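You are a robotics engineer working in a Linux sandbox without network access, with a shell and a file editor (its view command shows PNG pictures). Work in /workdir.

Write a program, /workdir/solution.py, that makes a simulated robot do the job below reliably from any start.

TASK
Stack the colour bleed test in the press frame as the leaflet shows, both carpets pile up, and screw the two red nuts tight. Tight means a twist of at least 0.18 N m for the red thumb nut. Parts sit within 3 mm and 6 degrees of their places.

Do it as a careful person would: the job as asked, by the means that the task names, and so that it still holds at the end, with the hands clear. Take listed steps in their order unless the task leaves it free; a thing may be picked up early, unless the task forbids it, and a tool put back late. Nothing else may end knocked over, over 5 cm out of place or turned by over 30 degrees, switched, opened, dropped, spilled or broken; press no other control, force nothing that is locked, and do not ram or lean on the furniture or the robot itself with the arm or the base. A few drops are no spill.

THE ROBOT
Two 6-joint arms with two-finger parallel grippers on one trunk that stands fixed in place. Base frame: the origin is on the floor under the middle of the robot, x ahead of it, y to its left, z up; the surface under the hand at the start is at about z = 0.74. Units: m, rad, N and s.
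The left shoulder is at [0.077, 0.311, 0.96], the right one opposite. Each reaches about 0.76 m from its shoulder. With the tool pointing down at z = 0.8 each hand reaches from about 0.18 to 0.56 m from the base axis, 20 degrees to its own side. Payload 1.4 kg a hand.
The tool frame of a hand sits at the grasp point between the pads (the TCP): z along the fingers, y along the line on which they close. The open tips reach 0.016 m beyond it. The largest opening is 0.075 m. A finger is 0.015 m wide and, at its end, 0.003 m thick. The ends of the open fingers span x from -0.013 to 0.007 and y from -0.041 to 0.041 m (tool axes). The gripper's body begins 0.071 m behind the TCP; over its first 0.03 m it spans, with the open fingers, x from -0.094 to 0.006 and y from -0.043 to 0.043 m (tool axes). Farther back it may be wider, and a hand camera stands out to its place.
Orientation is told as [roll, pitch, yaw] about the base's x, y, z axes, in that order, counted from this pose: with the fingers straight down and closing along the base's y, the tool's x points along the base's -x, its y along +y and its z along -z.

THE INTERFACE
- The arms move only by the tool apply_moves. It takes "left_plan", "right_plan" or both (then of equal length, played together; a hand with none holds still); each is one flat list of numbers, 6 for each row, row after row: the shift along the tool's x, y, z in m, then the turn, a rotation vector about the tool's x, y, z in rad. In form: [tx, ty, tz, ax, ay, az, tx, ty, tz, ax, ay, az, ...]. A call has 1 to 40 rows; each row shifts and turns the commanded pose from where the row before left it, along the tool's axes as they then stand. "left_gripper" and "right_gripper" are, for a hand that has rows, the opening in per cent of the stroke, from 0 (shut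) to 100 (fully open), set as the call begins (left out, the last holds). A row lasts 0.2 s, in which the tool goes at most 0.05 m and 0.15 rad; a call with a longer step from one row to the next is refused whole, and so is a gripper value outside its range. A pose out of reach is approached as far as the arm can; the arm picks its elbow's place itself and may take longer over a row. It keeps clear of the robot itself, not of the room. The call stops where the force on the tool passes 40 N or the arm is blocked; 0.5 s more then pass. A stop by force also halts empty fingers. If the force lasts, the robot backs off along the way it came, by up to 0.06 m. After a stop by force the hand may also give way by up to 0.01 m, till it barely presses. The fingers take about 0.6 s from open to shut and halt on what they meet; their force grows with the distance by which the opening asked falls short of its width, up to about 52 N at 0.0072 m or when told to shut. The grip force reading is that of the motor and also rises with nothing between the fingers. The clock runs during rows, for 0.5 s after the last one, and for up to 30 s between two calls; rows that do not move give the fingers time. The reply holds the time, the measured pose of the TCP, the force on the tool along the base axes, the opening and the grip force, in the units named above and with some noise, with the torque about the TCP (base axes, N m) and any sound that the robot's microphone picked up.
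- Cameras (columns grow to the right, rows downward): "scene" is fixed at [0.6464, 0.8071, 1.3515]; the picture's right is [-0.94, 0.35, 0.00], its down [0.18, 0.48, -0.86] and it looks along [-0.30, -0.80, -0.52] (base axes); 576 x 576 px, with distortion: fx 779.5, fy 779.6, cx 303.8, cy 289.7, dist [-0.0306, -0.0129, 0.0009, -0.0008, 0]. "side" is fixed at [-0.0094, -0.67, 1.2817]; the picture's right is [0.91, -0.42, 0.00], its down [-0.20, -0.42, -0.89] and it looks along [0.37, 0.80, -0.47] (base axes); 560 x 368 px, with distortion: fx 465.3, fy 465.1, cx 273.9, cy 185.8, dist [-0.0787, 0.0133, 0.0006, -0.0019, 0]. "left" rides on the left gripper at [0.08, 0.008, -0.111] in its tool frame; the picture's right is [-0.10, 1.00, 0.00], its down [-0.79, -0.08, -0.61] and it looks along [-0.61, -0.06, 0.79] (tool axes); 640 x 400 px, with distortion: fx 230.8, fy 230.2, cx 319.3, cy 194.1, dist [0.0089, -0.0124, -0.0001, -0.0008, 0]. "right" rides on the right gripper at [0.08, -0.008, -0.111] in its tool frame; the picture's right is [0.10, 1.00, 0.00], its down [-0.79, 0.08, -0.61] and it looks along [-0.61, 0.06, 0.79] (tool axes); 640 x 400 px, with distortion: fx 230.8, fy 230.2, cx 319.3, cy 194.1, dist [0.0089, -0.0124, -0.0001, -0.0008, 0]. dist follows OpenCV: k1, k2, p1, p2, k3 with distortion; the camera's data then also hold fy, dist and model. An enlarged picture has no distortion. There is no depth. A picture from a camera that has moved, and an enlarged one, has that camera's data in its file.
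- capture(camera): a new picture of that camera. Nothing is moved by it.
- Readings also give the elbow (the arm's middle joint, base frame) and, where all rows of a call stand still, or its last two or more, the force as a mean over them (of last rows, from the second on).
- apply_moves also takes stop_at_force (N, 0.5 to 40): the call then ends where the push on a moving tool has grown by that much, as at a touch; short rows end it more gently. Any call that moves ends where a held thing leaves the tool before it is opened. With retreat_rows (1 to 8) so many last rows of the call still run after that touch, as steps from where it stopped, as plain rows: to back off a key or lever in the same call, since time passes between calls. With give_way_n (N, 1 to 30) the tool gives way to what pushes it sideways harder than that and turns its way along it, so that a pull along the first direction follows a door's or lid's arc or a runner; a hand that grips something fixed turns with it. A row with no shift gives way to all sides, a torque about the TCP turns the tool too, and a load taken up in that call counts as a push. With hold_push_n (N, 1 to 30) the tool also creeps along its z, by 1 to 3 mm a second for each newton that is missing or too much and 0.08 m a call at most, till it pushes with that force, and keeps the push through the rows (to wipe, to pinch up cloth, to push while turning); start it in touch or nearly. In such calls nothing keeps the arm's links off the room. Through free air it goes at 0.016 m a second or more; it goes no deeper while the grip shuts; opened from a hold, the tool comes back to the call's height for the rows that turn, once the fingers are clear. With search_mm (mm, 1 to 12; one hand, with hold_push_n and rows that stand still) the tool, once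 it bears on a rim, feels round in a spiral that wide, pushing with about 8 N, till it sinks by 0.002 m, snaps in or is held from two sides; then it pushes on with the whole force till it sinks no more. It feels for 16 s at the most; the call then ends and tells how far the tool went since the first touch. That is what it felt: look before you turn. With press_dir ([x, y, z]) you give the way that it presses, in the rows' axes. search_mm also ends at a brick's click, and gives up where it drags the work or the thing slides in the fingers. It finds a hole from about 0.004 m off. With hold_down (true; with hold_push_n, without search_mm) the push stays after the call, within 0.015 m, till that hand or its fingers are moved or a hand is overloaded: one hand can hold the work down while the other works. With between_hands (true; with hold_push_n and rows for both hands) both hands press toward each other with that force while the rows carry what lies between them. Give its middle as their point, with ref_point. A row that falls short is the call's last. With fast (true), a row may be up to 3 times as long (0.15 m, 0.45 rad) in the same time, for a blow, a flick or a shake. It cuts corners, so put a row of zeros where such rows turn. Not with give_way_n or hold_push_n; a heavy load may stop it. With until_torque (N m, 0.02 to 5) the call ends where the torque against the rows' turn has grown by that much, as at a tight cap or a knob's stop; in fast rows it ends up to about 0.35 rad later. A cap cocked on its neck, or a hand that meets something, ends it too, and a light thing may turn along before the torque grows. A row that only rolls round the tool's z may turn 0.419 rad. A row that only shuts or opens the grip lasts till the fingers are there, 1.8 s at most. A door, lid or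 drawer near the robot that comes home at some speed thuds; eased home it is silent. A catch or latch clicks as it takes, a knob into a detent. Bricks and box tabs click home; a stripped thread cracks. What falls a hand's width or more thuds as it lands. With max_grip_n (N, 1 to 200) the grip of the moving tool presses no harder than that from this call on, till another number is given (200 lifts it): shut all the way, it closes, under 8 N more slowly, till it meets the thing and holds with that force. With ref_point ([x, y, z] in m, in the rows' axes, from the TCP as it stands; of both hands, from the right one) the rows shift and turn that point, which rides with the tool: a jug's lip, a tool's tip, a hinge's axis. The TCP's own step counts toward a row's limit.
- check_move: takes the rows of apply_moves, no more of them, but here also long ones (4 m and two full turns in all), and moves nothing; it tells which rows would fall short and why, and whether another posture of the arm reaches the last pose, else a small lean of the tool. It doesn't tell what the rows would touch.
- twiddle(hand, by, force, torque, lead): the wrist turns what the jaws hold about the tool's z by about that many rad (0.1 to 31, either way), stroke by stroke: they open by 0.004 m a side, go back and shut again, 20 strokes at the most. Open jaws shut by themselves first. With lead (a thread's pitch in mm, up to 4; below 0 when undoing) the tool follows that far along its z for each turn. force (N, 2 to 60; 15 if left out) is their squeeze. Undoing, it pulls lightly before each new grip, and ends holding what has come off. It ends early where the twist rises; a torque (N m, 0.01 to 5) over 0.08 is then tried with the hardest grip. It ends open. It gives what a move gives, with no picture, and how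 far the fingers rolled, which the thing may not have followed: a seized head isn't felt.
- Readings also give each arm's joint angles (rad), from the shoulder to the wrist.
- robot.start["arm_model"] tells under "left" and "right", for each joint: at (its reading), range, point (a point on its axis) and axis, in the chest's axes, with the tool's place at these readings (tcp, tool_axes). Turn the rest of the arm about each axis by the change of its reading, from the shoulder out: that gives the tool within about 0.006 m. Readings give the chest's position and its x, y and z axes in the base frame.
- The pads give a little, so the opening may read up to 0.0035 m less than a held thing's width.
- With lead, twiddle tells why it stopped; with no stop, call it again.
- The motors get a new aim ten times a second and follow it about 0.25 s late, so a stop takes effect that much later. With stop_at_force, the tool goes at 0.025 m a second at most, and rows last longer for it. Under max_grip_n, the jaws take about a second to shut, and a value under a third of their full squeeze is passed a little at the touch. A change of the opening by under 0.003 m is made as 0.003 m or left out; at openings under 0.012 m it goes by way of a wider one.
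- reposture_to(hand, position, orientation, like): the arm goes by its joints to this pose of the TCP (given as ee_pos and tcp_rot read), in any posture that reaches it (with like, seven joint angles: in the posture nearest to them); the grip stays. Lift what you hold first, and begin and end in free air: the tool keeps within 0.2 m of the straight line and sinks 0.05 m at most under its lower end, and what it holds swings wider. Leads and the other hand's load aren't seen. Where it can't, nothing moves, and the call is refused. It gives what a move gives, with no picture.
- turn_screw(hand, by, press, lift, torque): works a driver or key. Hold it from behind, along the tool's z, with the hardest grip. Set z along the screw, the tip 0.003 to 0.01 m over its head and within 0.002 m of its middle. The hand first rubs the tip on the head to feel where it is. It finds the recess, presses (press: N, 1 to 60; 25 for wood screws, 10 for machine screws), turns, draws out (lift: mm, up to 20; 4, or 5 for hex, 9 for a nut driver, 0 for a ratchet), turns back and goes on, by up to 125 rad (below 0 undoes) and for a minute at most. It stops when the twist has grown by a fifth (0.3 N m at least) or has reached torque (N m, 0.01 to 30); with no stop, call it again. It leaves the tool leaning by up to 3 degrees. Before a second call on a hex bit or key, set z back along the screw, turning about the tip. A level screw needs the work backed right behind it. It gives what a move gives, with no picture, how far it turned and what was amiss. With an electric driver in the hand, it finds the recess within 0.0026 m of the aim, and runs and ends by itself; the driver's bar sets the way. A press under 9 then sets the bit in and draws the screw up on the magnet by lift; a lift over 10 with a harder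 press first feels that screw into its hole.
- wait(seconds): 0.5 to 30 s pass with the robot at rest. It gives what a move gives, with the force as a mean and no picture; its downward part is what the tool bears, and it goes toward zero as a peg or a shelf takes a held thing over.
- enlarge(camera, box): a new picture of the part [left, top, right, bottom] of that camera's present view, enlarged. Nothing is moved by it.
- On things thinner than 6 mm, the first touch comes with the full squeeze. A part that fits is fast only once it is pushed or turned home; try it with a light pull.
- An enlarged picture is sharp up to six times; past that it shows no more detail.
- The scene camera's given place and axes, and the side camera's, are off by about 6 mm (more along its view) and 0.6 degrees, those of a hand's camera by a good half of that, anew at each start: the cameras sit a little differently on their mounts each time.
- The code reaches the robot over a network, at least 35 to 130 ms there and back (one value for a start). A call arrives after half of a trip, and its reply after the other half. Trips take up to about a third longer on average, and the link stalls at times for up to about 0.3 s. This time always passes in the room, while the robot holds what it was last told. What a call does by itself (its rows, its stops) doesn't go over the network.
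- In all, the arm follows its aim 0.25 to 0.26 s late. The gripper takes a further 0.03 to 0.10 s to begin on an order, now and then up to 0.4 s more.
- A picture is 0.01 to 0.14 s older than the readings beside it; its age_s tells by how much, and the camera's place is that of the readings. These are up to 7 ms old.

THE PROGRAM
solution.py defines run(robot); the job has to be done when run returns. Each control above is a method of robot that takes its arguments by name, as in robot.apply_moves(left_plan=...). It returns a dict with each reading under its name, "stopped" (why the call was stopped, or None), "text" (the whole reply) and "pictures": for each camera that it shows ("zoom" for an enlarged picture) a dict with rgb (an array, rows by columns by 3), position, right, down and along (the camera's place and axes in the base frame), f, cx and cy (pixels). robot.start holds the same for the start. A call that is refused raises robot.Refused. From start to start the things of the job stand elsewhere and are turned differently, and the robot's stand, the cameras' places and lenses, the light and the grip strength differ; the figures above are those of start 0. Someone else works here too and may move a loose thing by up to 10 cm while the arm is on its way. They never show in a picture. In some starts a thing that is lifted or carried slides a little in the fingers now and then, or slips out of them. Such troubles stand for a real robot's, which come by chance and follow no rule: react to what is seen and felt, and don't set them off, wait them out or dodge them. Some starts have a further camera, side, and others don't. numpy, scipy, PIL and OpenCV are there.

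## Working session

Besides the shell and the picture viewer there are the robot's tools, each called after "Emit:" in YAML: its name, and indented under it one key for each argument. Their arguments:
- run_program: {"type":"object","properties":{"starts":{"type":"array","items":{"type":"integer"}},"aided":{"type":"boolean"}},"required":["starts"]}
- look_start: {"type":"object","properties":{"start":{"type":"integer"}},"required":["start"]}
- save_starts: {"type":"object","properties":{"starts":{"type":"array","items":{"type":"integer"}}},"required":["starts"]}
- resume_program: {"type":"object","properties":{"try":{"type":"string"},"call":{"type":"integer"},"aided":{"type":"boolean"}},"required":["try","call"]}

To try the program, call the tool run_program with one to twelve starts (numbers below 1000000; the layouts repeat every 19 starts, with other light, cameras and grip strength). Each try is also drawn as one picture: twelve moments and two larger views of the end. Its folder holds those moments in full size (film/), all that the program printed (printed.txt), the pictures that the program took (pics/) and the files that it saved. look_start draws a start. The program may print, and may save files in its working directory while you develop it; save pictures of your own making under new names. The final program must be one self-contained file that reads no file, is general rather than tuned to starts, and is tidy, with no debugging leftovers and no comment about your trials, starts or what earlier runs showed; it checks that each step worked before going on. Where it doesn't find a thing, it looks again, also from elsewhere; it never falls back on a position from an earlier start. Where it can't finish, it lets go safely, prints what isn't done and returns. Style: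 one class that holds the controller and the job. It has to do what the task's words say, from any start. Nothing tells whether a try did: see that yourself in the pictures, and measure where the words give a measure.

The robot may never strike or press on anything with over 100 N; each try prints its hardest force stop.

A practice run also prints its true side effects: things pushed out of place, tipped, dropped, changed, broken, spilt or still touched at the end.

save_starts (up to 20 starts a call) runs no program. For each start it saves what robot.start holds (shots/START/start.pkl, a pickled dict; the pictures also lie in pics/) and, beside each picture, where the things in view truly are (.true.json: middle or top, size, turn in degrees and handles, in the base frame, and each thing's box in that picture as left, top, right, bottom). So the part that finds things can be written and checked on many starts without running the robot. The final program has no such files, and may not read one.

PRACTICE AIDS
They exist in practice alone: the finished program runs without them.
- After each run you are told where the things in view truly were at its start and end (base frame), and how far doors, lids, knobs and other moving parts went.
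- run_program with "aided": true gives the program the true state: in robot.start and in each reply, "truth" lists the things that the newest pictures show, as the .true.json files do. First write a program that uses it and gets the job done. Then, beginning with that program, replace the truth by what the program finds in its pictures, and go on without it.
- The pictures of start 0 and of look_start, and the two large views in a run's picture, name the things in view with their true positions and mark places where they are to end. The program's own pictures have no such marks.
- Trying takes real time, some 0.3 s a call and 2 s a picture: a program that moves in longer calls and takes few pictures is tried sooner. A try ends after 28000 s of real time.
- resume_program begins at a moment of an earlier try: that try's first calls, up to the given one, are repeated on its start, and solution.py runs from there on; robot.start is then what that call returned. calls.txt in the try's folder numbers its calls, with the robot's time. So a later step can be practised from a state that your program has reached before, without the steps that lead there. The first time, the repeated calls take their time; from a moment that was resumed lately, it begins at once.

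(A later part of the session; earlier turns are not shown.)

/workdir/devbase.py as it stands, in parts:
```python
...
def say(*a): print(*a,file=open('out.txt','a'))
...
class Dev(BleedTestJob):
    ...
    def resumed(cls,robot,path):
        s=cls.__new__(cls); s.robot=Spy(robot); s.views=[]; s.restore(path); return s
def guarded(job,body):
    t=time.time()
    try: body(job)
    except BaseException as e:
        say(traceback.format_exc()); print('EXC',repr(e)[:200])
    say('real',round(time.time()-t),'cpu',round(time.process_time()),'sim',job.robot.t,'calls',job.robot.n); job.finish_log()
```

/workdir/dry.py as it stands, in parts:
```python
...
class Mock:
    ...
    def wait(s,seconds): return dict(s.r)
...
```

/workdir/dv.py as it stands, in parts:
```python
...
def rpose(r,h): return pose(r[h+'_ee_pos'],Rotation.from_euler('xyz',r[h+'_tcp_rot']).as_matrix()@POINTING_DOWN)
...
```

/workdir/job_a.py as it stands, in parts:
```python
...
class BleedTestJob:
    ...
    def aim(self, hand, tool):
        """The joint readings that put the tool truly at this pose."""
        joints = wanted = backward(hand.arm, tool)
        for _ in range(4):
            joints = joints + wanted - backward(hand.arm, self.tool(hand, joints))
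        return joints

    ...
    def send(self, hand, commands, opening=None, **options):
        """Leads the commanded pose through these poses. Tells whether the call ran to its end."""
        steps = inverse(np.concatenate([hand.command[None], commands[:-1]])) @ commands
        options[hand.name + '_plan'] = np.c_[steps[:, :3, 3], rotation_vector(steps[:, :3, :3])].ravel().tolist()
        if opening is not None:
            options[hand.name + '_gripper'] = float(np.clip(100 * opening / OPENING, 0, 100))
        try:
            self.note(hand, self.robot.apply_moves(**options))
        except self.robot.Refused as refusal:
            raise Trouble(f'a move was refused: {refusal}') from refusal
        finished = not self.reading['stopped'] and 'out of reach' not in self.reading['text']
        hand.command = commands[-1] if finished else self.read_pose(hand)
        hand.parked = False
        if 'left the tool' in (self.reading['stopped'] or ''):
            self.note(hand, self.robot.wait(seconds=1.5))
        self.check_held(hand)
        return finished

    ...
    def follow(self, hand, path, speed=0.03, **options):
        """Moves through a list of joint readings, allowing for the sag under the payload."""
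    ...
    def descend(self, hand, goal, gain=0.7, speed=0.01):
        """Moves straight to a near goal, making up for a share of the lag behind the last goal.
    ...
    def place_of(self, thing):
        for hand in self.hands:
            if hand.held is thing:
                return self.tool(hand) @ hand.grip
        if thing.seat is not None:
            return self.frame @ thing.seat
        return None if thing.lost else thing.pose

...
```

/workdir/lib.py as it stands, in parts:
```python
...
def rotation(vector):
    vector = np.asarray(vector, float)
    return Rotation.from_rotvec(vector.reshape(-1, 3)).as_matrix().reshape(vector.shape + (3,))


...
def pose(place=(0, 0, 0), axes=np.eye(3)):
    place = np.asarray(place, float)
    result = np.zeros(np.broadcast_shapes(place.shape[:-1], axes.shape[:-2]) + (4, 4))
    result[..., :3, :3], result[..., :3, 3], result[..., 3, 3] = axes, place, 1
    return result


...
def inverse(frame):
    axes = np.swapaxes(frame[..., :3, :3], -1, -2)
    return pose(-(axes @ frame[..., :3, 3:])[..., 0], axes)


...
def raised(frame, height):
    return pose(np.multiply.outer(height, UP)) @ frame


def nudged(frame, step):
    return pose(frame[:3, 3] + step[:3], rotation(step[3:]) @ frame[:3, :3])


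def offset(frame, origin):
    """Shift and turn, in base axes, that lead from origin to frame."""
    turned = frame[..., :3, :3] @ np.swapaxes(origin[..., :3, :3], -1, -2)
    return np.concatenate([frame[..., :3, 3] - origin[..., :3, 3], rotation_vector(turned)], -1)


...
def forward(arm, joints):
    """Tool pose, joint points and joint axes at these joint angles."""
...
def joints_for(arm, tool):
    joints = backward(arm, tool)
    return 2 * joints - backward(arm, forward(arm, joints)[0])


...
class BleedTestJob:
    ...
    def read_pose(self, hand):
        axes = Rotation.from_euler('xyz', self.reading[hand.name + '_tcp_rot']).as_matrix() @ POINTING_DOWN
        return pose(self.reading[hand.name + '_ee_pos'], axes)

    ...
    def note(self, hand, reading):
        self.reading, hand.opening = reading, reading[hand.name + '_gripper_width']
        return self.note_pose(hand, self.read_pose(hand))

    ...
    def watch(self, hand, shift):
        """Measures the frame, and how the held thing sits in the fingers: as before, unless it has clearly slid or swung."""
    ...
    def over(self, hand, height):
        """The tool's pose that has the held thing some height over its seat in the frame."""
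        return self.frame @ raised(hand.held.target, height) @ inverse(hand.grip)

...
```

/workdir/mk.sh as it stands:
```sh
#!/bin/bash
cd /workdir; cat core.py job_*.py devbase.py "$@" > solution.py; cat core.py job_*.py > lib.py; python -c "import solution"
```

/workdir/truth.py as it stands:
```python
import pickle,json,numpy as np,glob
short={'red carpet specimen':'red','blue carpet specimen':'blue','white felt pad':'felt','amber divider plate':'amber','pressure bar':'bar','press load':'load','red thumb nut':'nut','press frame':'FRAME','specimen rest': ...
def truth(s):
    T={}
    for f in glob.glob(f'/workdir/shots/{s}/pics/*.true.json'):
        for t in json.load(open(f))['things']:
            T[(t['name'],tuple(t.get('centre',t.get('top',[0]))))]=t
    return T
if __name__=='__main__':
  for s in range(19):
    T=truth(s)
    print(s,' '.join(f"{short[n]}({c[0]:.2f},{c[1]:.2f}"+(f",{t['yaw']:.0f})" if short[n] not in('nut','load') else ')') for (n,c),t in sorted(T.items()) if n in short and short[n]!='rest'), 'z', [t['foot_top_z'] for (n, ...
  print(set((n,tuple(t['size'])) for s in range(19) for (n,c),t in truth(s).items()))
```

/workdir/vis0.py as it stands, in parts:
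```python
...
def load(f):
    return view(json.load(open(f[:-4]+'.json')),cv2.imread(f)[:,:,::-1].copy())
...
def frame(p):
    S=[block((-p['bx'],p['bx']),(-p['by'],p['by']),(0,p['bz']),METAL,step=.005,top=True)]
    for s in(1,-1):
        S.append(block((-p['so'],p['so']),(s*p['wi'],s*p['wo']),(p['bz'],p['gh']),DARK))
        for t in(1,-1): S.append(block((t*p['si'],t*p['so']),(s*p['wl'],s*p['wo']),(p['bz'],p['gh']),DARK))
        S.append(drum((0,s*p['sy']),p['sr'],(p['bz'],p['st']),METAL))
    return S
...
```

```bash
cd /workdir && grep "^X\|^STD\|^CALL" runs/026_start11/out.txt | sed -e 's/  */ /g' -e 's/\[ /[/g'
```

```text
CALL 334
X 0.0 8 [-4.4 1.3 -8.6 12.8 16.4 -2.7] [3.6 8.9 17.9 -6.2 1.1 0.7] [-1.7 -1.1 -1. -0.9 -1.5 -6.2]
X 0.0 8 [-3.2 2.5 -6.3 10.8 15.4 1.6] [-0.5 5.8 14.2 -1.4 0. 1.1] [-1.2 -0.8 -0.3 0.4 -0.4 -1.9]
X 0.0 8 [-3.2 2.9 -7.9 13.7 18.4 3.8] [-1. 10.1 12.9 -0.8 0.9 2.8] [-1.1 -1.3 -0.7 -2. -0.1 -2.5]
X 0.0 8 [-4.3 2.3 -8.7 15.7 18.4 -0.2] [2.2 10. 16.2 -2.5 2.3 1.7] [-1.5 -0.5 1.2 2.7 -0.2 0.7]
X 0.0 8 [-3.8 1.5 -4.8 12.9 13.5 0.1] [3.1 5. 9.8 3.1 3.1 2.9] [-1.2 -0.8 -0.4 -0.6 -0.5 -3.7]
X 0.0 8 [-3.5 2.9 -5.5 11.8 13.5 3.1] [-0.1 1.9 17.8 -2.5 2.2 2.8] [-0.9 -0.6 -0.1 -0.3 -1.4 -2.7]
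X 0.0 8 [-3.3 3.1 -8.2 13.7 18.4 3.8] [-1.2 9.5 15.4 -2.5 0.8 2.6] [-1.8 -1.1 -0.1 -0.4 -0. -1.7]
X 0.0 8 [-3.9 1.5 -6.7 13.8 16.5 0.3] [2.8 8.8 10.7 1.2 2.1 3. ] [-0.8 -0.7 -0.1 -1.1 -0.4 -1.7]
X 0.0 8 [-5.1 0.9 -5.4 13.7 16.5 1.3] [5.4 5.2 11.4 3.3 2.7 6.5] [-0.8 -0.8 0.4 0.3 -0.2 1.5]
STD 0.0 8 [0.6 0.77 1.34 1.37 1.93 1.53 2.22 2.81 2.65 2.31 1. 1.49] [0.35 0.24 0.6 1.23 0.51 2.15]
X 0.002 8 [-3.7 1.7 -7.5 13.7 18.4 -0.2] [1.8 11.3 9.2 2. 0.6 1.5] 
X 0.002 8 [-4.7 2.5 -7.7 15.7 18.4 -0.2] [2.2 7.2 17.2 -0.6 2.3 1.7] 
X 0.002 8 [-4.6 0.5 -7.5 15.8 16.5 -2.6] [6.1 10.7 10.2 1. 3.8 2.9] 
X 0.002 8 [-5.1 1.7 -8.9 13.8 16.5 0.3] [4.1 5.9 24.7 -10.1 2.3 4.2] 
X 0.002 8 [-5.7 0.3 -8.8 13.7 18.4 -3.2] [6.8 8.8 19.1 -5.7 1. 3.5] 
X 0.002 8 [-5.1 0.5 -7.3 10.8 14.4 -0.1] [5.6 3.5 22.2 -8.8 1.3 5.5] 
X 0.002 8 [-5.7 0.5 -7.1 13.8 16.4 -0.7] [6.9 4.7 19.3 -4. 2.6 6. ] 
X 0.002 8 [-5.7 1.2 -9. 13.7 18.4 -0.2] [5.3 6.3 24.2 -8.7 1.2 5. ] 
X 0.002 8 [-6. 1.3 -7.3 15.8 14.6 -2.1] [6.8 1.6 25.4 -6.8 5.1 4. ] 
STD 0.002 8 [0.49 0.7 0.77 1.57 1.52 1.26 1.52 2.71 4.71 3.75 1.3 1.32] 
X 0.003 8 [-4.7 1.5 -6.7 13.8 16.5 0.3] [3.9 6.2 15.2 -0.9 2.2 4.1] 
X 0.003 8 [-5.5 1. -7. 13.8 15.5 -1.4] [6. 3.9 20.3 -4.5 3. 4.3] 
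X 0.003 8 [-7.5 1.4 -8. 17.7 18.5 -1.2] [8.3 0.8 29.4 -6.2 4.6 6.6] 
X 0.003 8 [-6.2 0.3 -5.8 12.8 16.4 -2.7] [7.5 2.4 18.2 -0.9 1.7 4.7] 
X 0.003 8 [-7.5 1.3 -8.1 17.7 18.5 0.8] [8.5 1.2 29.3 -7.1 5. 8.8] 
X 0.003 8 [-5.9 0.9 -7.1 14.8 14.6 -0.1] [7.1 2.2 23.7 -6.9 4.6 6.5] 
X 0.003 8 [-7.3 1.6 -8.3 15.7 18.4 -0.2] [7.1 -0.2 32.2 -9.4 3.1 6.7] 
X 0.003 8 [-6.3 1.3 -5.6 11.9 12.5 -1.6] [6.6 -4.8 29.7 -8.8 3.1 4.7] 
X 0.003 8 [-8.1 0.5 -7.2 15.7 18.4 -5.2] [10. -0.8 29.2 -5.3 2.9 4.6] 
STD 0.003 8 [0.88 0.42 0.94 1.99 2.12 1.74 1.19 2.48 4.76 2.5 1.06 1.47] 
X 0.0045 8 [-9. 2. -9.3 15.6 20.4 -0.7] [8.2 -4.5 44. -15.5 2. 7.4] [-1.3 -0.7 0.2 0.3 -1.4 -1.4]
X 0.0045 8 [-7.5 1.4 -7. 15.7 18.4 -3.2] [7.7 -1.4 29.2 -4.6 2.7 4.3] [-1.3 -0.6 1.3 2.4 -0.3 3.1]
X 0.0045 8 [-8.7 1.7 -7.8 15.7 18.4 -3.2] [8.8 -5.2 38.8 -10.7 2.8 5.4] [-1.4 -1.4 0.1 -1.5 -1. -4.6]
X 0.0045 8 [-8. 1.5 -7.1 15.6 20.4 -1.7] [7.8 -1.2 29.3 -3.7 1.8 6. ] [-0.7 -0.4 -0.2 -0.4 -0.5 -1.7]
X 0.0045 8 [-9.2 1.7 -8.4 15.6 21.3 -0. ] [8.8 -4.7 40.5 -11.3 1.5 8.9] [-2.6 -2.4 0.5 -1.3 0.3 -6.5]
X 0.0045 8 [-8. 1.1 -8. 17.7 18.5 -0.2] [9.5 -0.2 31.3 -7.7 5. 8.9] [-0.9 -1. -0.1 -1. -0.4 -3. ]
X 0.0045 8 [-8.4 0.5 -7.1 11.7 18.3 1.8] [9.4 -5. 36.1 -12. 0.6 11.5] [-0.7 -0.6 0.3 -0.1 -0.4 -0.6]
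X 0.0045 8 [-8.6 1.1 -8. 11.7 18.3 1.8] [8.3 -7. 43.3 -16.9 0.5 10.4] [-0.3 -0.2 1. 2.3 -0.2 4.1]
X 0.0045 8 [-8.1 1.8 -7.4 13.6 20.3 3.2] [6.7 -3.7 34.9 -9. 0.8 10.2] [-1.6 -2.1 -0.6 -3.1 -0.1 -6.5]
STD 0.0045 8 [0.49 0.41 0.49 2.01 1.14 2.23 0.87 2.22 4.92 3.98 1.41 2.47] [0.63 0.72 0.55 1.68 0.47 3.56]
X 0.003 5 [-8.5 1.1 -6.7 15.8 16.5 0.4] [9.9 -6.2 36.6 -10. 4.8 9.9] 
X 0.003 5 [-9.3 1. -8.1 17.7 19.5 -0.4] [11.1 -4. 37.9 -10.1 4.5 10.3] 
X 0.003 5 [-8.9 0.6 -6.7 15.8 16.5 -4.6] [11.4 -5.9 35.9 -8.8 4.2 6.4] 
X 0.003 5 [-9.8 0.6 -8.6 18.6 21.4 -2. ] [12.3 -1.9 36.5 -8.6 4.2 10. ] 
X 0.003 5 [-10.4 -0.8 -6.2 16.7 18.4 -3.2] [15.5 -6. 34.1 -6. 4.7 12.1] 
X 0.003 5 [-10.2 1.2 -8.7 19.6 20.5 -0.7] [12.3 -4.9 41.9 -11.3 5.7 11.1] 
X 0.003 5 [-10.1 -0.3 -6.2 19.7 18.5 -3.2] [15.4 -3.9 30.5 -2.5 6.9 11.6] 
X 0.003 5 [-9.9 -0.3 -5. 15.6 20.4 -0.7] [13.3 -5.2 27.9 0.2 2.7 12.6] 
X 0.003 5 [-9.4 0.6 -9.6 17.6 22.4 -1.3] [11.3 -0. 37. -10.8 2.9 9.9] 
STD 0.003 5 [0.47 0.66 1.47 1.48 1.75 1.42 1.67 1.95 4.09 3.89 1.29 1.81] 
X 0.005 5 [-7.9 1.1 -7.1 13.8 16.5 0.3] [8.7 -5.4 36.5 -11.7 3. 8.9] 
X 0.005 5 [-8.3 0.9 -6.3 11.7 18.3 1.8] [8.4 -5.9 34.4 -9.2 0.5 10.5] 
X 0.005 5 [-9.6 0.3 -4.7 13.8 16.5 0.3] [12.1 -10.6 36.2 -6.9 3.5 12.4] 
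X 0.005 5 [-8.8 0.2 -5.2 17.8 15.6 -2.4] [12.8 -5.3 28.8 -2.5 7. 9.6] 
X 0.005 5 [-10.3 1.9 -8.8 15.6 21.3 -2. ] [9.8 -8.8 49.2 -15.7 1.5 7.8] 
X 0.005 5 [-8.4 1.3 -4.6 13.8 14.5 0.9] [9.3 -10.7 35.8 -7.4 4.4 9.9] 
X 0.005 5 [-8.8 1.6 -6.1 15.7 18.4 -1.2] [9.1 -7.3 36. -6.2 3.2 7.6] 
X 0.005 5 [-8.2 2.4 -5.5 13.7 18.4 -1.2] [6.3 -8.1 35. -5.1 1.2 5.1] 
X 0.005 5 [-9.5 1.8 -6.5 17.7 18.5 -1.2] [10.1 -9. 40.3 -7.8 5. 8.4] 
STD 0.005 5 [0.7 0.72 1.26 1.99 1.97 1.36 1.92 1.85 5.49 3.59 2.03 2.06] 
```

```bash
cd /workdir && cat > t31.py <<'EOF'
from dv import *
L=pickle.load(open('runs/026_start11/log.pkl','rb'))
M=[(k,r) for n,k,r in L if n=='apply_moves' and 'left_plan' in k][-54:]
out={}
for dec in (None,5,4,3):
    P=rpose(M[0][1],'left'); E=[]
    for k,r in M[1:]:
        for row in np.reshape(k['left_plan'],(-1,6)):
            if dec: row=row.round(dec)
            P=P@pose(row[:3],rotation(row[3:]))
        E.append(offset(rpose(r,'left'),P)*1e3)
    E=np.array(E); print(dec,E[:,:3].std(0),np.diff(E,axis=0)[:,:3].std(0),E[-5:].mean(0))
print(M[5][1])
EOF
python t31.py
```

```text
None [2.1715 0.8117 1.2621] [0.9635 0.8491 1.8479] [-4.6758  0.5334  2.3129  2.5455  1.815   1.7229]
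5 [2.1263 0.8034 1.2687] [0.9612 0.8503 1.8502] [-4.5637  0.6379  2.2547  2.5455  1.815   1.7229]
4 [0.7867 0.6416 1.2938] [0.9674 0.8549 1.8731] [-0.0736  0.5457  0.4936  2.5455  1.815   1.7229]
3 [5.9134 8.7628 4.2661] [1.4104 1.8386 1.8615] [-13.6482  29.0275 -10.6505   2.5455   1.815    1.7229]
{'stopped': None, 't': 487.9, 'left_ee_pos': [0.4336, 0.0284, 0.873], 'left_tcp_rot': [-0.016, -0.271, -1.536], 'left_force': [3.4, -2.5, -2.6], 'left_mean force': [-1.9, 1.5, -2.21], 'left_moment': [0.06, -0.01, 0.02], 'left_gripper_width': 0.0091, 'left_grasp_force': 35.5, 'left_joint angles': [0.621, 0.757, 0.0, 1.187, 1.042, 1.347, -0.899], 'left_elbow': [0.2239, 0.183, 1.152], 'right_ee_pos': [0.3008, -0.1047, 0.9698], 'right_tcp_rot': [0.068, -0.691, -0.398], 'right_force': [0.8, 0.7, 0.0], 'right_mean force': [0.39, 0.54, 0.39], 'right_moment': [-0.01, -0.02, 0.0], 'right_gripper_width': 0.075, 'right_grasp_force': 0.0, 'right_joint angles': [0.895, -0.077, 0.0, 1.995, 0.923, 2.206, 1.169], 'right_elbow': [0.0601, -0.2999, 1.2231], "left joints allow a turn about the tool's z of": [1.047, -2.967], 'chest position': [0.0001, -0.0, 0.9598], 'chest axes': [[1.0, 0.0, 0.0], [0.0, 1.0, 0.0], [0.0, 0.0, 1.0]], 'truth': [{'name': 'red carpet specimen', 'centre': [0.436, 0.024, 0.76], 'size': [0.1, 0.044, 0.01], 'yaw': -90.0, 'tilt': 0, 'foot_top_z': [0.755, 0.765]}, {'name': 'white felt pad', 'centre': [0.436, 0.024, 0.768], 'size': [0.1, 0.044, 0.006], 'yaw': -90.0, 'tilt': 0, 'foot_top_z': [0.765, 0.771]}, {'name': 'amber divider plate', 'centre': [0.434, 0.026, 0.774], 'size': [0.1, 0.044, 0.006], 'yaw': -90.0, 'tilt': 0, 'foot_top_z': [0.771, 0.777]}, {'name': 'blue carpet specimen', 'centre': [0.436, 0.025, 0.782], 'size': [0.1, 0.044, 0.01], 'yaw': -90.0, 'tilt': 0, 'foot_top_z':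 [0.777, 0.787]}, {'name': 'white felt pad', 'centre': [0.436, 0.024, 0.79], 'size': [0.1, 0.044, 0.006], 'yaw': -90.0, 'tilt': 0, 'foot_top_z': [0.787, 0.793]}, {'name': 'pressure bar', 'centre': [0.434, 0.025, 0.857], 'size': [0.176, 0.044, 0.028], 'yaw': -90.0, 'tilt': 0, 'foot_top_z': [0.842, 0.871]}, {'name': 'press load', 'centre': [0.547, -0.04, 0.771], 'size': [0.05, 0.05, 0.062], 'yaw': 110.0, 'tilt': 0, 'foot_top_z': [0.74, 0.802]}, {'name': 'red thumb nut', 'centre': [0.275, -0.215, 0.75], 'size': [0.028, 0.028, 0.02], 'yaw': -91.0, 'tilt': 0, 'foot_top_z': [0.74, 0.76]}, {'name': 'red thumb nut', 'centre': [0.326, -0.064, 0.75], 'size': [0.028, 0.028, 0.02], 'yaw': 97.0, 'tilt': 0, 'foot_top_z': [0.74, 0.76]}, {'name': 'press frame', 'centre': [0.435, 0.025, 0.783], 'size': [0.18, 0.084, 0.086], 'yaw': -90.0, 'tilt': 0, 'foot_top_z': [0.74, 0.826]}, {'name': 'specimen rest', 'centre': [0.47, -0.204, 0.746], 'size': [0.078, 0.131, 0.012], 'yaw': -108.0, 'tilt': 0, 'foot_top_z': [0.74, 0.752]}, {'name': 'specimen rest', 'centre': [0.401, 0.263, 0.746], 'size': [0.078, 0.206, 0.012], 'yaw': -57.0, 'tilt': 0, 'foot_top_z': [0.74, 0.752]}, {'name': 'leaflet', 'centre': [0.74, 0.031, 0.873], 'size': [0.42, 0.193, 0.265], 'yaw': -95.0, 'tilt': 0, 'foot_top_z': [0.74, 1.005]}]}
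```

```bash
cd /workdir && python - <<'EOF'
p='job_a.py'; s=open(p).read()
old=s[s.index("        steps = inverse(np.concatenate([hand.command[None]"):s.index("        if opening is not None:")]
new='''        rows = options[hand.name + '_plan'] = []
        reached = hand.command
        for command in commands:
            step = offset(inverse(reached) @ command, np.eye(4)).round(4)
            reached = reached @ pose(step[:3], rotation(step[3:]))
            rows += step.tolist()
'''
s=s.replace(old,new).replace("hand.command = commands[-1] if finished else","hand.command = reached if finished else")
open(p,'w').write(s)
EOF
cat > e15.py <<'EOF'
def pattern(job,hand,kind,R,n,per,drop):
    k=np.arange(1,n+1); a=k*2*np.pi/per; ramp=np.minimum(np.minimum(k/3,1),(n-k)/4)
    if kind=='helix': xy=np.c_[np.cos(a),np.sin(a)]*R
    elif kind=='rose': b=a*0.14; xy=np.c_[np.cos(b),np.sin(b)]*(R*np.sin(a))[:,None]
    elif kind=='spiral': xy=np.c_[np.cos(a),np.sin(a)]*(R*(.4+.6*k/n))[:,None]
    pts=np.c_[xy*ramp[:,None],-drop*k/n,np.zeros((n,3))]; C=np.array([nudged(hand.command,p) for p in pts])
    for part in np.array_split(C,(n+39)//40): job.send(hand,part)
    hand.goal=raised(hand.goal,-drop)
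def body(job):
    t=job.things[5]; hand=job.hands[0]; rng=np.random.default_rng(1); e=t.entry
    S=[('helix',0,6,8,.008),('helix',.003,40,8,.006),('helix',.0045,40,8,.006),('rose',.005,40,6,.006),('spiral',.007,40,6,.006)]
    res={s:[] for s in S}
    for i in range(9):
        ang=rng.uniform(0,6.28); off=np.array([np.cos(ang),np.sin(ang),0])*(.0015 if i>1 else 0)
        for s in S:
            job.follow(hand,job.aim(hand,job.over(hand,e+.018)),.01)
            for h in(.013,.009): job.descend(hand,pose(off)@job.over(hand,e+h))
            if s is S[0]: job.watch(hand,.002)
            for h in(.007,.005,.004): job.descend(hand,pose(off)@job.over(hand,e+h))
            m0=offset(job.place_of(t),job.frame@t.target)*1e3
            pattern(job,hand,*s)
            m1=offset(job.place_of(t),job.frame@t.target)*1e3
            job.descend(hand,pose(off)@job.over(hand,e-.007),.2,.004)
            m2=offset(job.place_of(t),job.frame@t.target)*1e3; res[s].append(int(m2[2]<(e-.004)*1e3))
            say('X',s[:2],(off*1e3).round(1)[:2],m0[:3].round(1),m1[:3].round(1),m2[:3].round(1),res[s][-1])
    for s in S: say('RES',s,res[s])
def run(robot): guarded(Dev.resumed(robot,'/workdir/runs/026_start11/bar.pkl'),body)
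EOF
./mk.sh e15.py
```

```text
(no output)
```

Emit:
resume_program:
  try: "runs/026_start11"
  call: 334
  aided: true

```text
start 11: the program ran to its end; ended at 1094 s after 401 calls; force stops 0; side effects: bl top is still touched; picture: runs/027_start11/film.png
truly, at the start (base frame, m): red carpet specimen middle [0.338, 0.222, 0.757], turned -55.0 degrees; white felt pad middle [0.401, 0.263, 0.755], turned -54.0 degrees; amber divider plate middle [0.506, -0.215, 0.755], turned -110.0 degrees; blue carpet specimen middle [0.435, -0.192, 0.757], turned -106.0 degrees; white felt pad middle [0.464, 0.303, 0.755], turned -59.0 degrees; pressure bar middle [0.247, 0.066, 0.754], turned -95.0 degrees; press load middle [0.547, -0.04, 0.771], turned 110.0 degrees; red thumb nut middle [0.275, -0.215, 0.75], turned -91.0 degrees; red thumb nut middle [0.326, -0.064, 0.75], turned 97.0 degrees; press frame middle [0.435, 0.025, 0.783], turned -90.0 degrees; specimen rest middle [0.401, 0.263, 0.746], turned -57.0 degrees; specimen rest middle [0.47, -0.204, 0.746], turned -108.0 degrees; blue tube plug middle [0.276, 0.453, 0.747], turned 1.0 degrees; blue tube plug middle [0.356, 0.453, 0.747], turned 1.0 degrees
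truly, at the end (base frame, m): red carpet specimen middle [0.436, 0.024, 0.76], turned -90.0 degrees; white felt pad middle [0.436, 0.024, 0.768], turned -90.0 degrees; amber divider plate middle [0.434, 0.026, 0.774], turned -90.0 degrees; blue carpet specimen middle [0.436, 0.025, 0.782], turned -90.0 degrees; white felt pad middle [0.436, 0.024, 0.79], turned -90.0 degrees; pressure bar middle [0.436, 0.023, 0.84], turned -88.0 degrees; press load middle [0.547, -0.04, 0.771], turned 110.0 degrees; red thumb nut middle [0.275, -0.215, 0.75], turned -91.0 degrees; red thumb nut middle [0.326, -0.064, 0.75], turned 97.0 degrees; press frame middle [0.435, 0.025, 0.783], turned -90.0 degrees; specimen rest middle [0.47, -0.204, 0.746], turned -108.0 degrees; specimen rest middle [0.401, 0.263, 0.746], turned -57.0 degrees; leaflet middle [0.74, 0.031, 0.873], turned -95.0 degrees; blue tube plug middle [0.356, 0.453, 0.747], turned 1.0 degrees
```

```bash
cd /workdir && grep "^X\|^RES\|TRUTH\|bar 0" runs/027_start11/out.txt | sed -e 's/  */ /g' -e 's/\[ /[/g'
```

```text
 TRUTH watch pressure bar true [0. -2. 108.] -90.0 0 mine-true [0.6 0.3 -0.6] yaw -90.1 tilt 0.1
X ('helix', 0) [-0. -0.] [-1.4 -0.8 38.6] [-0.3 -0.9 34.5] [0.6 -0.4 34.2] 0
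X ('helix', 0.003) [-0. -0.] [0.9 -0.7 40.8] [1.4 -1.6 34.6] [1.6 -1.8 33.5] 0
X ('helix', 0.0045) [-0. -0.] [0.5 -0.4 42.2] [2.2 -1.9 36.6] [1.6 -1.1 33.8] 0
X ('rose', 0.005) [-0. -0.] [0.4 0.8 39.4] [1.6 -1.1 35. ] [0.9 -1.5 34. ] 0
X ('spiral', 0.007) [-0. -0.] [0.8 -0.5 40.3] [1.5 0.9 33.9] [2.2 0.8 33.3] 0
 TRUTH watch pressure bar true [1. -1. 109.] -90.0 1 mine-true [0.1 0.2 -0.1] yaw -90.3 tilt 0.5
X ('helix', 0) [0. -0.] [-1.6 -0.6 37.9] [0.7 -2. 36.5] [0.9 -2.6 34.2] 0
X ('helix', 0.003) [0. -0.] [0.1 0.1 38.2] [1.9 0.8 33.7] [1.9 1. 33.1] 0
X ('helix', 0.0045) [0. -0.] [-1.4 -1.3 37.2] [-0. -1.4 34. ] [0.3 -1.2 32.8] 0
X ('rose', 0.005) [0. -0.] [0.7 -0.3 40.8] [2.8 -0.2 33.6] [3.1 0.3 32.8] 0
X ('spiral', 0.007) [0. -0.] [-1. -1.1 38.6] [1.1 -0.8 35.5] [1.9 -0.7 33.4] 0
 TRUTH watch pressure bar true [0. -1. 108.] -89.0 0 mine-true [-0.2 0.1 -0.4] yaw -89.2 tilt 0.3
X ('helix', 0) [0.9 1.2] [1.5 1.8 40.9] [2.9 1. 35.3] [2.9 1.1 33.3] 0
X ('helix', 0.003) [0.9 1.2] [1.9 0.9 38.3] [2.7 -0.7 34.1] [2.5 -0.9 33.4] 0
X ('helix', 0.0045) [0.9 1.2] [1.1 -0.1 39.7] [3. -0.3 34. ] [3.5 0.2 33.3] 0
X ('rose', 0.005) [0.9 1.2] [0.3 -0.3 38.9] [1.4 -0.8 34. ] [1.2 -1. 33.6] 0
X ('spiral', 0.007) [0.9 1.2] [0.7 0.8 40.8] [1.8 2. 34.6] [3.2 1.3 33.9] 0
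 TRUTH watch pressure bar true [5. -3. 114.] -89.0 0 mine-true [-0.2 0.4 -0.3] yaw -89.3 tilt 0.5
X ('helix', 0) [1.4 -0.5] [0.8 -1.7 38. ] [1. -1.6 33.2] [1. -1.6 32.9] 0
X ('helix', 0.003) [1.4 -0.5] [1. -0.7 37.4] [3.7 -1. 34. ] [3.9 -0.9 33.6] 0
X ('helix', 0.0045) [1.4 -0.5] [1.7 -2. 40.5] [2.5 -1.9 36.4] [1.6 -1.8 33.6] 0
X ('rose', 0.005) [1.4 -0.5] [1.1 -1.3 38.1] [4.2 -1.3 33.8] [4.8 -0.7 32.8] 0
X ('spiral', 0.007) [1.4 -0.5] [1.2 -1. 40.2] [1.6 -2.6 33.6] [1.6 -2.7 33.4] 0
 TRUTH watch pressure bar true [-1. -1. 112.] -89.0 0 mine-true [0.2 0.3 -0.4] yaw -89.2 tilt 0.2
X ('helix', 0) [-0.6 1.4] [0.6 1.6 40.9] [1.5 1.2 33.6] [1.6 1.2 33.7] 0
X ('helix', 0.003) [-0.6 1.4] [-0.6 -0.7 41.3] [-1. -0.7 33.7] [-1.5 0.1 30. ] 0
X ('helix', 0.0045) [-0.6 1.4] [-0.7 0.9 39. ] [1.7 0.7 36.9] [1.1 1.3 33.7] 0
X ('rose', 0.005) [-0.6 1.4] [-1.2 1.2 38.5] [0.7 -0.7 33.9] [-0.4 -1.8 33.2] 0
X ('spiral', 0.007) [-0.6 1.4] [-0.8 1.2 40.2] [2.6 4. 34.8] [3.4 4.3 33. ] 0
 TRUTH watch pressure bar true [1. -1. 111.] -89.0 0 mine-true [0.1 0.1 -0.4] yaw -89.0 tilt 0.2
X ('helix', 0) [-1.3 0.7] [-2.5 0.6 39.3] [0.2 -1.3 38.6] [-0.2 -0.9 33.9] 0
X ('helix', 0.003) [-1.3 0.7] [-2. 0.8 38. ] [-1.8 0.4 31.3] [-1.7 1. 26.4] 1
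X ('helix', 0.0045) [-1.3 0.7] [-1.1 0.9 39.5] [0.9 -0.6 35.5] [0.2 0.2 32.8] 0
X ('rose', 0.005) [-1.3 0.7] [-1.6 -0.4 38.4] [1.2 -0.9 34.2] [1.3 -1.1 33.7] 0
X ('spiral', 0.007) [-1.3 0.7] [-0.3 0.2 40.3] [1. 1. 33.7] [1.4 1. 32.9] 0
 TRUTH watch pressure bar true [4. -3. 114.] -86.0 1 mine-true [0.3 0.3 -0.5] yaw -86.6 tilt 1.0
X ('helix', 0) [0.7 -1.3] [0.1 -2.2 39.2] [0.8 -2.6 34. ] [0.7 -2.9 33.4] 0
X ('helix', 0.003) [0.7 -1.3] [1.5 -1.7 39.6] [3. -2.3 34.1] [3. -2.3 33.7] 0
X ('helix', 0.0045) [0.7 -1.3] [2.1 -1.3 40.1] [2.1 -3.1 34.6] [1.8 -3.1 33.6] 0
X ('rose', 0.005) [0.7 -1.3] [0.8 -2.4 40.6] [3.2 -2.3 34.1] [3.3 -2.1 33.4] 0
X ('spiral', 0.007) [0.7 -1.3] [0.4 -1.6 35.9] [2.5 -4. 33.3] [2.6 -4.1 33.3] 0
 TRUTH watch pressure bar true [-1. -2. 110.] -90.0 1 mine-true [-0.1 0.3 0. ] yaw -89.9 tilt 0.8
X ('helix', 0) [-1.3 0.8] [-1.5 1. 38.4] [-1. 0.8 33.7] [-0.8 0.9 33.4] 0
X ('helix', 0.003) [-1.3 0.8] [-2.1 0.7 39. ] [-1.3 0.4 31.3] [-1.5 0.3 29. ] 1
X ('helix', 0.0045) [-1.3 0.8] [-1.4 -0.5 40.8] [0.1 0.6 34.5] [0.1 0.7 34.1] 0
X ('rose', 0.005) [-1.3 0.8] [-0.8 0.6 38.7] [1.3 -1.8 35.7] [1.2 -1.9 34. ] 0
X ('spiral', 0.007) [-1.3 0.8] [-0.7 0.4 40. ] [1.3 -0.2 34.2] [1.3 -0.3 33.8] 0
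 TRUTH watch pressure bar true [2. 0. 110.] -88.0 0 mine-true [0.1 -0.1 -0.2] yaw -88.4 tilt 0.2
X ('helix', 0) [-1.4 -0.5] [-1.3 -2.1 42.7] [-1.3 -2.3 37.1] [-1.3 -2.4 33.6] 0
X ('helix', 0.003) [-1.4 -0.5] [-1.9 -0. 37.7] [0.3 -0.2 34. ] [0.3 -0.2 33.7] 0
X ('helix', 0.0045) [-1.4 -0.5] [-0.4 -1.9 39.7] [-0.1 -2.3 34.1] [-0.1 -2.4 33.8] 0
X ('rose', 0.005) [-1.4 -0.5] [-1.5 -0.5 39.8] [1.1 -2. 35.8] [1.5 -2. 33.8] 0
X ('spiral', 0.007) [-1.4 -0.5] [-1. -0.9 40.4] [-1.2 -0. 33.7] [-0.8 -0.4 33.6] 0
RES ('helix', 0, 6, 8, 0.008) [0, 0, 0, 0, 0, 0, 0, 0, 0]
RES ('helix', 0.003, 40, 8, 0.006) [0, 0, 0, 0, 0, 1, 0, 1, 0]
RES ('helix', 0.0045, 40, 8, 0.006) [0, 0, 0, 0, 0, 0, 0, 0, 0]
RES ('rose', 0.005, 40, 6, 0.006) [0, 0, 0, 0, 0, 0, 0, 0, 0]
RES ('spiral', 0.007, 40, 6, 0.006) [0, 0, 0, 0, 0, 0, 0, 0, 0]
```

```bash
cd /workdir && cat > t32.py <<'EOF'
from dv import *
d=pickle.load(open('runs/026_start11/bar.pkl','rb')); h=d['hands'][0]; P=h.command
L=pickle.load(open('runs/027_start11/log.pkl','rb')); prev=None
for i,(n,k,r) in enumerate(L[:75]):
    if n=='apply_moves':
        rows=np.reshape(k['left_plan'],(-1,6))
        for row in rows: P=P@pose(row[:3],rotation(row[3:]))
    elif n!='wait': continue
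    q=np.delete(r['left_joint angles'],2)*1e3; c=joints_for(h.arm,P)*1e3
    if prev is not None: print(i,n[:4],'%2d'%(len(rows) if n!='wait' else 0),'dc',(c-prev[1]).round(1)[:5],' dq',(q-prev[0]).round()[:5],' lag',(c-q).round(1)[:5])
    prev=q,c
EOF
python t32.py | sed -e 's/  */ /g' -e 's/\[ /[/g' | column -t | cut -c1-170
```

```text
bash: column: command not found
```

```bash
cd /workdir && python t32.py | cut -c1-170
```

```text
1 appl  1 dc [  0.6   4.6   9.9 -16.7  -0.1]  dq [ -2.   2.   9. -16.  -1.]  lag [ 1.2 -5.5 -9.6 -0.7 -0.2]
2 appl  1 dc [  0.6   6.1  10.2 -14.4  -0.2]  dq [ 2.  7.  4. -9.  0.]  lag [-0.2 -6.4 -3.4 -6.2 -0.4]
3 wait  0 dc [0. 0. 0. 0. 0.]  dq [ 4.  0.  7. -5.  1.]  lag [ -4.2  -6.4 -10.4  -1.2  -1.4]
4 wait  0 dc [0. 0. 0. 0. 0.]  dq [ 0.  0.  3. -7. -1.]  lag [ -4.2  -6.4 -13.4   5.8  -0.4]
5 wait  0 dc [0. 0. 0. 0. 0.]  dq [0. 2. 0. 2. 0.]  lag [ -4.2  -8.4 -13.4   3.8  -0.4]
7 wait  0 dc [0. 0. 0. 0. 0.]  dq [-2.  0. -2.  2. -4.]  lag [ -2.2  -8.4 -11.4   1.8   3.6]
9 appl  1 dc [-2.5 -3.9 10.9 -7.  -1. ]  dq [2. 1. 2. 1. 7.]  lag [ -6.7 -13.4  -2.5  -6.2  -4.4]
10 appl  1 dc [-1.1  1.   5.4 -9.9 -0.9]  dq [  0.   0.  14. -19.  -3.]  lag [ -7.8 -12.4 -11.1   2.9  -2.3]
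11 appl  1 dc [-1.3  2.1 -3.9  2.  -0.2]  dq [-2. -1. -3.  4. -2.]  lag [ -7.1  -9.2 -12.    0.9  -0.5]
12 appl  6 dc [  0.1   6.   21.7 -27.7   0. ]  dq [ -5.   1.  17. -23.  -2.]  lag [-2.  -4.2 -7.3 -3.8  1.5]
13 appl  1 dc [ -0.2   4.6   7.6 -10.9   0.3]  dq [ 5. -1.  2. -4.  2.]  lag [ -7.2   1.4  -1.7 -10.7  -0.2]
14 appl  5 dc [  6.7 -17.1 -64.9  86.8   2.3]  dq [  0.   1. -46.  68.   2.]  lag [ -0.6 -16.7 -20.5   8.1   0.1]
15 appl  1 dc [  0.2  -0.8   2.1 -11.2   1. ]  dq [ 0.  0. -7.  0.  1.]  lag [ -0.4 -17.5 -11.4  -3.1   0.1]
16 appl  1 dc [ -0.1   0.9  12.1 -18.8   0.3]  dq [  0.  -7.  16. -26.  -1.]  lag [ -0.4  -9.5 -15.3   4.1   1.4]
17 appl  1 dc [-0.3  5.2  5.9 -5.   0.2]  dq [ 0.  0.  9. -7.  0.]  lag [ -0.7  -4.3 -18.4   6.1   1.5]
18 appl  1 dc [-0.3  7.   1.7 -3.7  0.7]  dq [ 0.  7. -7.  6.  1.]  lag [-1.1 -4.3 -9.7 -3.7  1.2]
19 appl  1 dc [ -0.1   2.4   9.9 -10.5   0.3]  dq [  0.   0.   7. -11.   0.]  lag [-1.2 -1.9 -6.8 -3.1  1.5]
20 appl 40 dc [  0.1   4.6  16.1 -20.8   0. ]  dq [  2.   4.  19. -26.   2.]  lag [-3.1 -1.3 -9.7  2.1 -0.5]
21 appl  2 dc [ -0.    5.3  13.  -16.5   0. ]  dq [ 0.  0.  3. -4.  0.]  lag [ -3.1   4.    0.3 -10.4  -0.5]
22 appl  5 dc [  1.2 -24.  -61.2  86.7  -1.2]  dq [  0.  -4. -48.  74.  -2.]  lag [ -1.9 -16.  -12.9   2.3   0.3]
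23 appl  1 dc [ -1.   -2.4   8.5 -15.7  -0.4]  dq [-4.  0. -2. -4.  0.]  lag [  1.  -18.4  -2.4  -9.4  -0.1]
24 appl  1 dc [ -1.8  -0.1  17.3 -22.1  -0.4]  dq [  2.  -3.  19. -26.   0.]  lag [ -2.8 -15.5  -4.1  -5.5  -0.5]
25 appl  1 dc [-1.7  2.2  6.6 -7.  -0.2]  dq [ -2.   2.  14. -12.   0.]  lag [ -2.5 -15.3 -11.5  -0.5  -0.7]
26 appl  1 dc [-2.   3.6 -1.6 -1.7 -0.1]  dq [ 0.  0.  4. -4.  0.]  lag [ -4.4 -11.7 -17.1   1.8  -0.8]
27 appl  1 dc [-2.3  3.4 -1.  -1.9 -0.1]  dq [ -3.   1. -14.   9.   0.]  lag [-3.7 -9.3 -4.1 -9.1 -0.9]
28 appl 40 dc [ -0.    4.3  16.7 -21.   -0. ]  dq [  0.   7.  10. -23.  -1.]  lag [ -3.8 -11.9   2.6  -7.1   0.1]
29 appl  2 dc [  0.1   4.7  15.5 -18.2  -0. ]  dq [ -2.  -1.  12. -10.   0.]  lag [ -1.6  -6.3   6.1 -15.3   0.1]
30 appl  5 dc [  3.  -15.9 -61.8  87.5  -0.5]  dq [  3.  -6. -49.  75.   0.]  lag [ -1.6 -16.2  -6.7  -2.7  -0.4]
31 appl  1 dc [  0.8  -1.7  11.7 -18.8   0.1]  dq [-1.  2.  2. -9.  0.]  lag [  0.1 -20.    3.  -12.6  -0.3]
32 appl  1 dc [  0.6  -0.7  18.2 -21.3   0.6]  dq [  0.  -2.  19. -23.  -2.]  lag [  0.7 -18.6   2.2 -10.9   2.3]
33 appl  1 dc [  0.6   0.3   7.6 -10.1   1.1]  dq [  1.  -1.  16. -17.   0.]  lag [  0.3 -17.3  -6.3  -4.    3.5]
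34 appl  1 dc [ 1.4  2.9 -0.4 -2.   0.5]  dq [0. 0. 0. 0. 0.]  lag [  1.7 -14.4  -6.7  -5.9   4. ]
35 appl  1 dc [ 1.5  3.   0.7 -3.   0.5]  dq [ 2.  0.  0. -2.  3.]  lag [  1.2 -11.4  -6.   -6.9   1.4]
36 appl 40 dc [ -0.1   4.5  16.4 -20.9  -0. ]  dq [  2.   5.  12. -22.   0.]  lag [ -0.9 -11.9  -1.5  -5.8   1.4]
37 appl  2 dc [  0.1   5.4  13.3 -16.7  -0.2]  dq [ 2.  2.  2. -2.  0.]  lag [ -2.8  -8.5   9.8 -20.5   1.2]
38 appl  5 dc [  1.  -13.6 -67.5  92.7  -1.6]  dq [  0.  -7. -38.  63.  -1.]  lag [ -1.8 -15.1 -19.7   9.2   0.6]
39 appl  1 dc [ -1.4  -1.    4.5 -12.7  -0.3]  dq [ 0.  0. -9.  3.  0.]  lag [ -3.2 -16.1  -6.2  -6.5   0.3]
40 appl  1 dc [ -1.6  -0.5  21.2 -24.6  -0.2]  dq [ -2.  -2.  19. -26.   0.]  lag [ -2.8 -14.7  -4.   -5.1   0.2]
41 appl  1 dc [-2.   1.9  6.  -6.5 -0.2]  dq [ -2.   0.  14. -10.   0.]  lag [ -2.8 -12.8 -12.   -1.6  -0. ]
42 appl  1 dc [-2.2  4.4 -0.4 -3.6 -0.3]  dq [ 0.  2.  0. -2.  0.]  lag [ -5.  -10.4 -12.4  -3.2  -0.3]
43 appl  1 dc [-2.5  3.7  0.6 -2.7 -0.1]  dq [-3. -2.  0. -5.  0.]  lag [ -4.5  -4.7 -11.8  -0.9  -0.4]
44 appl 40 dc [ -0.    4.4  16.6 -21.   -0. ]  dq [ -4.   2.  26. -28.  -2.]  lag [ -0.5  -2.2 -21.3   6.1   1.6]
45 appl  2 dc [  0.9   6.6  10.2 -15.3   0.5]  dq [ 2.  1.  0. -2.  0.]  lag [ -1.6   3.4 -11.   -7.2   2.1]
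46 appl  5 dc [  4.8 -19.6 -58.8  86.4  -0.1]  dq [  5.   2. -59.  78.   3.]  lag [ -1.8 -18.2 -10.8   1.2  -1.1]
47 appl  1 dc [  1.6  -1.6   8.9 -16.   -0. ]  dq [ 0. -2.  0. -5. -1.]  lag [ -0.3 -17.8  -1.9  -9.8  -0.1]
48 appl  1 dc [  1.4   0.2  16.5 -21.    0.5]  dq [  2.   0.  16. -21.   0.]  lag [ -0.9 -17.6  -1.4  -9.8   0.4]
49 wait  0 dc [0. 0. 0. 0. 0.]  dq [-2.  0.  0.  0.  0.]  lag [  1.1 -17.6  -1.4  -9.8   0.4]
51 wait  0 dc [0. 0. 0. 0. 0.]  dq [0. 0. 0. 0. 0.]  lag [  1.1 -17.6  -1.4  -9.8   0.4]
52 wait  0 dc [0. 0. 0. 0. 0.]  dq [0. 0. 0. 0. 0.]  lag [  1.1 -17.6  -1.4  -9.8   0.4]
54 appl  1 dc [ -2.7  -8.7  23.  -19.7  -5.2]  dq [  2.  -3.  22. -21.   0.]  lag [ -3.6 -23.3  -0.4  -8.5  -4.8]
55 appl  1 dc [-1.4  3.2 -2.1 -3.  -2.5]  dq [ -4.  -4.  11. -12.  -4.]  lag [ -1.  -16.1 -13.5   0.6  -3.3]
56 appl  1 dc [-2.   5.4 -7.9  3.8 -0.5]  dq [0. 0. 0. 0. 0.]  lag [ -3.  -10.7 -21.4   4.4  -3.8]
57 appl  6 dc [  0.    6.   21.9 -27.9   0. ]  dq [  0.   4.   1. -14.   0.]  lag [-2.9 -8.7 -0.5 -9.5 -3.8]
58 appl  2 dc [ -0.6   4.7   8.9 -11.3  -0.1]  dq [  0.   2.   7. -12.   0.]  lag [-3.5 -6.   1.4 -8.8 -4. ]
59 appl  5 dc [  0.2 -11.8 -65.7  90.6   2.7]  dq [ -1.  -7. -38.  66.   0.]  lag [ -2.3 -10.8 -26.3  15.8  -1.3]
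60 appl  1 dc [-1.7  0.8 -0.7 -7.6  0.2]  dq [ -2.   1. -17.   7.   0.]  lag [ -2.  -11.  -10.    1.3  -1.1]
61 appl  1 dc [ -1.5   1.9  18.7 -20.8  -0.3]  dq [  2.   0.  14. -16.   0.]  lag [-5.5 -9.  -5.3 -3.5 -1.3]
62 appl  1 dc [ -1.3   2.9   9.8 -11.9   0.3]  dq [-2.  2. 12. -8.  0.]  lag [-4.8 -8.1 -7.5 -7.5 -1. ]
63 appl  1 dc [ -1.2   2.8   7.7 -11.    0.3]  dq [ -2.  -2.   5. -12.  -2.]  lag [-4.  -3.3 -4.8 -6.5  1.3]
64 appl  1 dc [ 0.2  3.5  5.5 -5.4  0.8]  dq [ 0.  4.  9. -9.  2.]  lag [-3.9 -3.8 -8.3 -2.8  0.1]
65 appl 40 dc [  0.    4.7  16.2 -20.9   0. ]  dq [ -3.   2.  15. -23.   0.]  lag [-0.8 -1.2 -7.1 -0.7  0.1]
66 appl  2 dc [  0.8   6.1  10.9 -15.2   0.2]  dq [1. 1. 2. 0. 0.]  lag [ -1.    3.9   1.8 -15.9   0.3]
67 appl  5 dc [  4.4 -22.3 -68.8  93.1  -1. ]  dq [  2.  -5. -42.  65.   0.]  lag [  1.4 -13.4 -25.   12.2  -0.8]
68 appl  1 dc [  4.   -1.    2.1 -10.7   0.4]  dq [  5.   2. -21.   7.  -2.]  lag [  0.4 -16.4  -1.9  -5.5   1.7]
69 appl  1 dc [  1.3   0.5  21.  -22.5   0.4]  dq [  2.   0.  14. -14.   2.]  lag [ -0.3 -15.9   5.1 -14.    0.1]
70 appl  1 dc [  0.4   0.2  17.9 -18.4   0.3]  dq [ -2.  -2.  20. -18.   0.]  lag [  2.1 -13.7   3.  -14.4   0.4]
71 appl  1 dc [-0.   2.3  6.3 -9.4  0.3]  dq [  4.   0.  14. -21.   4.]  lag [ -1.9 -11.4  -4.7  -2.8  -3.2]
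72 appl  1 dc [-2.7  3.2 -2.8  4.6 -1.8]  dq [-4.  2.  1.  0. -4.]  lag [ -0.6 -10.2  -8.5   1.8  -1. ]
73 appl 40 dc [  0.    4.6  16.3 -20.9   0. ]  dq [  2.  -2.  18. -22.   4.]  lag [ -2.6  -3.6 -10.2   2.9  -5. ]
74 appl  2 dc [ -0.5   6.4  10.4 -14.9  -0.3]  dq [ 2.  2.  3. -4.  0.]  lag [-5.1  0.8 -2.8 -8.  -5.3]
```

```bash
cd /workdir && cat > e16.py <<'EOF'
def body(job):
    t=job.things[5]; hand=job.hands[0]; e=t.entry
    def rec(tag):
        q=np.delete(job.reading['left_joint angles'],2)*1e3; c=joints_for(hand.arm,hand.command)*1e3
        say('X',tag,'c',(c-c0).round(1)[:5],'q',(q-q0).round()[:5],'ik',(hand.joints*1e3-j0).round(1)[:5],'p',((job.read_pose(hand)-p0)[:3,3]*1e3).round(1),job.reading['left_tcp_rot'],job.reading['left_force'])
    job.follow(hand,job.aim(hand,job.over(hand,e+.05)),.01); job.follow(hand,job.aim(hand,job.over(hand,e+.03)),.01)
    q0=np.delete(job.reading['left_joint angles'],2)*1e3; c0=joints_for(hand.arm,hand.command)*1e3; j0=hand.joints*1e3; p0=job.read_pose(hand)
    for i in range(12): job.note(hand,job.robot.wait(seconds=.5)); rec('wait')
    for i in range(12): job.send(hand,hand.command[None]); rec('zero')
    for way in (-1,1):
        for i in range(16): job.send(hand,raised(hand.command,way*.001)[None]); rec('z')
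    for j in (2,1,3):
        for way in (1,-1,-1,1):
            for i in range(7): job.send(hand,forward(hand.arm,joints_for(hand.arm,hand.command)+way*.003*np.eye(6)[j])[0][None]); rec('J%d'%(j+1))
def run(robot): guarded(Dev.resumed(robot,'/workdir/runs/026_start11/bar.pkl'),body)
EOF
./mk.sh e16.py
```

```text
(no output)
```

Emit:
resume_program:
  try: "runs/026_start11"
  call: 334

```text
start 11: the program ran to its end; ended at 587 s after 142 calls; force stops 0; side effects: bl top is still touched; picture: runs/028_start11/film.png
truly, at the start (base frame, m): red carpet specimen middle [0.338, 0.222, 0.757], turned -55.0 degrees; white felt pad middle [0.401, 0.263, 0.755], turned -54.0 degrees; amber divider plate middle [0.506, -0.215, 0.755], turned -110.0 degrees; blue carpet specimen middle [0.435, -0.192, 0.757], turned -106.0 degrees; white felt pad middle [0.464, 0.303, 0.755], turned -59.0 degrees; pressure bar middle [0.247, 0.066, 0.754], turned -95.0 degrees; press load middle [0.547, -0.04, 0.771], turned 110.0 degrees; red thumb nut middle [0.275, -0.215, 0.75], turned -91.0 degrees; red thumb nut middle [0.326, -0.064, 0.75], turned 97.0 degrees; press frame middle [0.435, 0.025, 0.783], turned -90.0 degrees; specimen rest middle [0.401, 0.263, 0.746], turned -57.0 degrees; specimen rest middle [0.47, -0.204, 0.746], turned -108.0 degrees; blue tube plug middle [0.276, 0.453, 0.747], turned 1.0 degrees; blue tube plug middle [0.356, 0.453, 0.747], turned 1.0 degrees
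truly, at the end (base frame, m): red carpet specimen middle [0.436, 0.024, 0.76], turned -90.0 degrees; white felt pad middle [0.436, 0.024, 0.768], turned -90.0 degrees; amber divider plate middle [0.434, 0.026, 0.774], turned -90.0 degrees; blue carpet specimen middle [0.436, 0.025, 0.782], turned -90.0 degrees; white felt pad middle [0.436, 0.024, 0.79], turned -90.0 degrees; pressure bar middle [0.434, 0.024, 0.869], turned -90.0 degrees; press load middle [0.547, -0.04, 0.771], turned 110.0 degrees; red thumb nut middle [0.275, -0.215, 0.75], turned -91.0 degrees; red thumb nut middle [0.326, -0.064, 0.75], turned 97.0 degrees; press frame middle [0.435, 0.025, 0.783], turned -90.0 degrees; specimen rest middle [0.47, -0.204, 0.746], turned -108.0 degrees; specimen rest middle [0.401, 0.263, 0.746], turned -57.0 degrees; leaflet middle [0.74, 0.031, 0.873], turned -95.0 degrees
```

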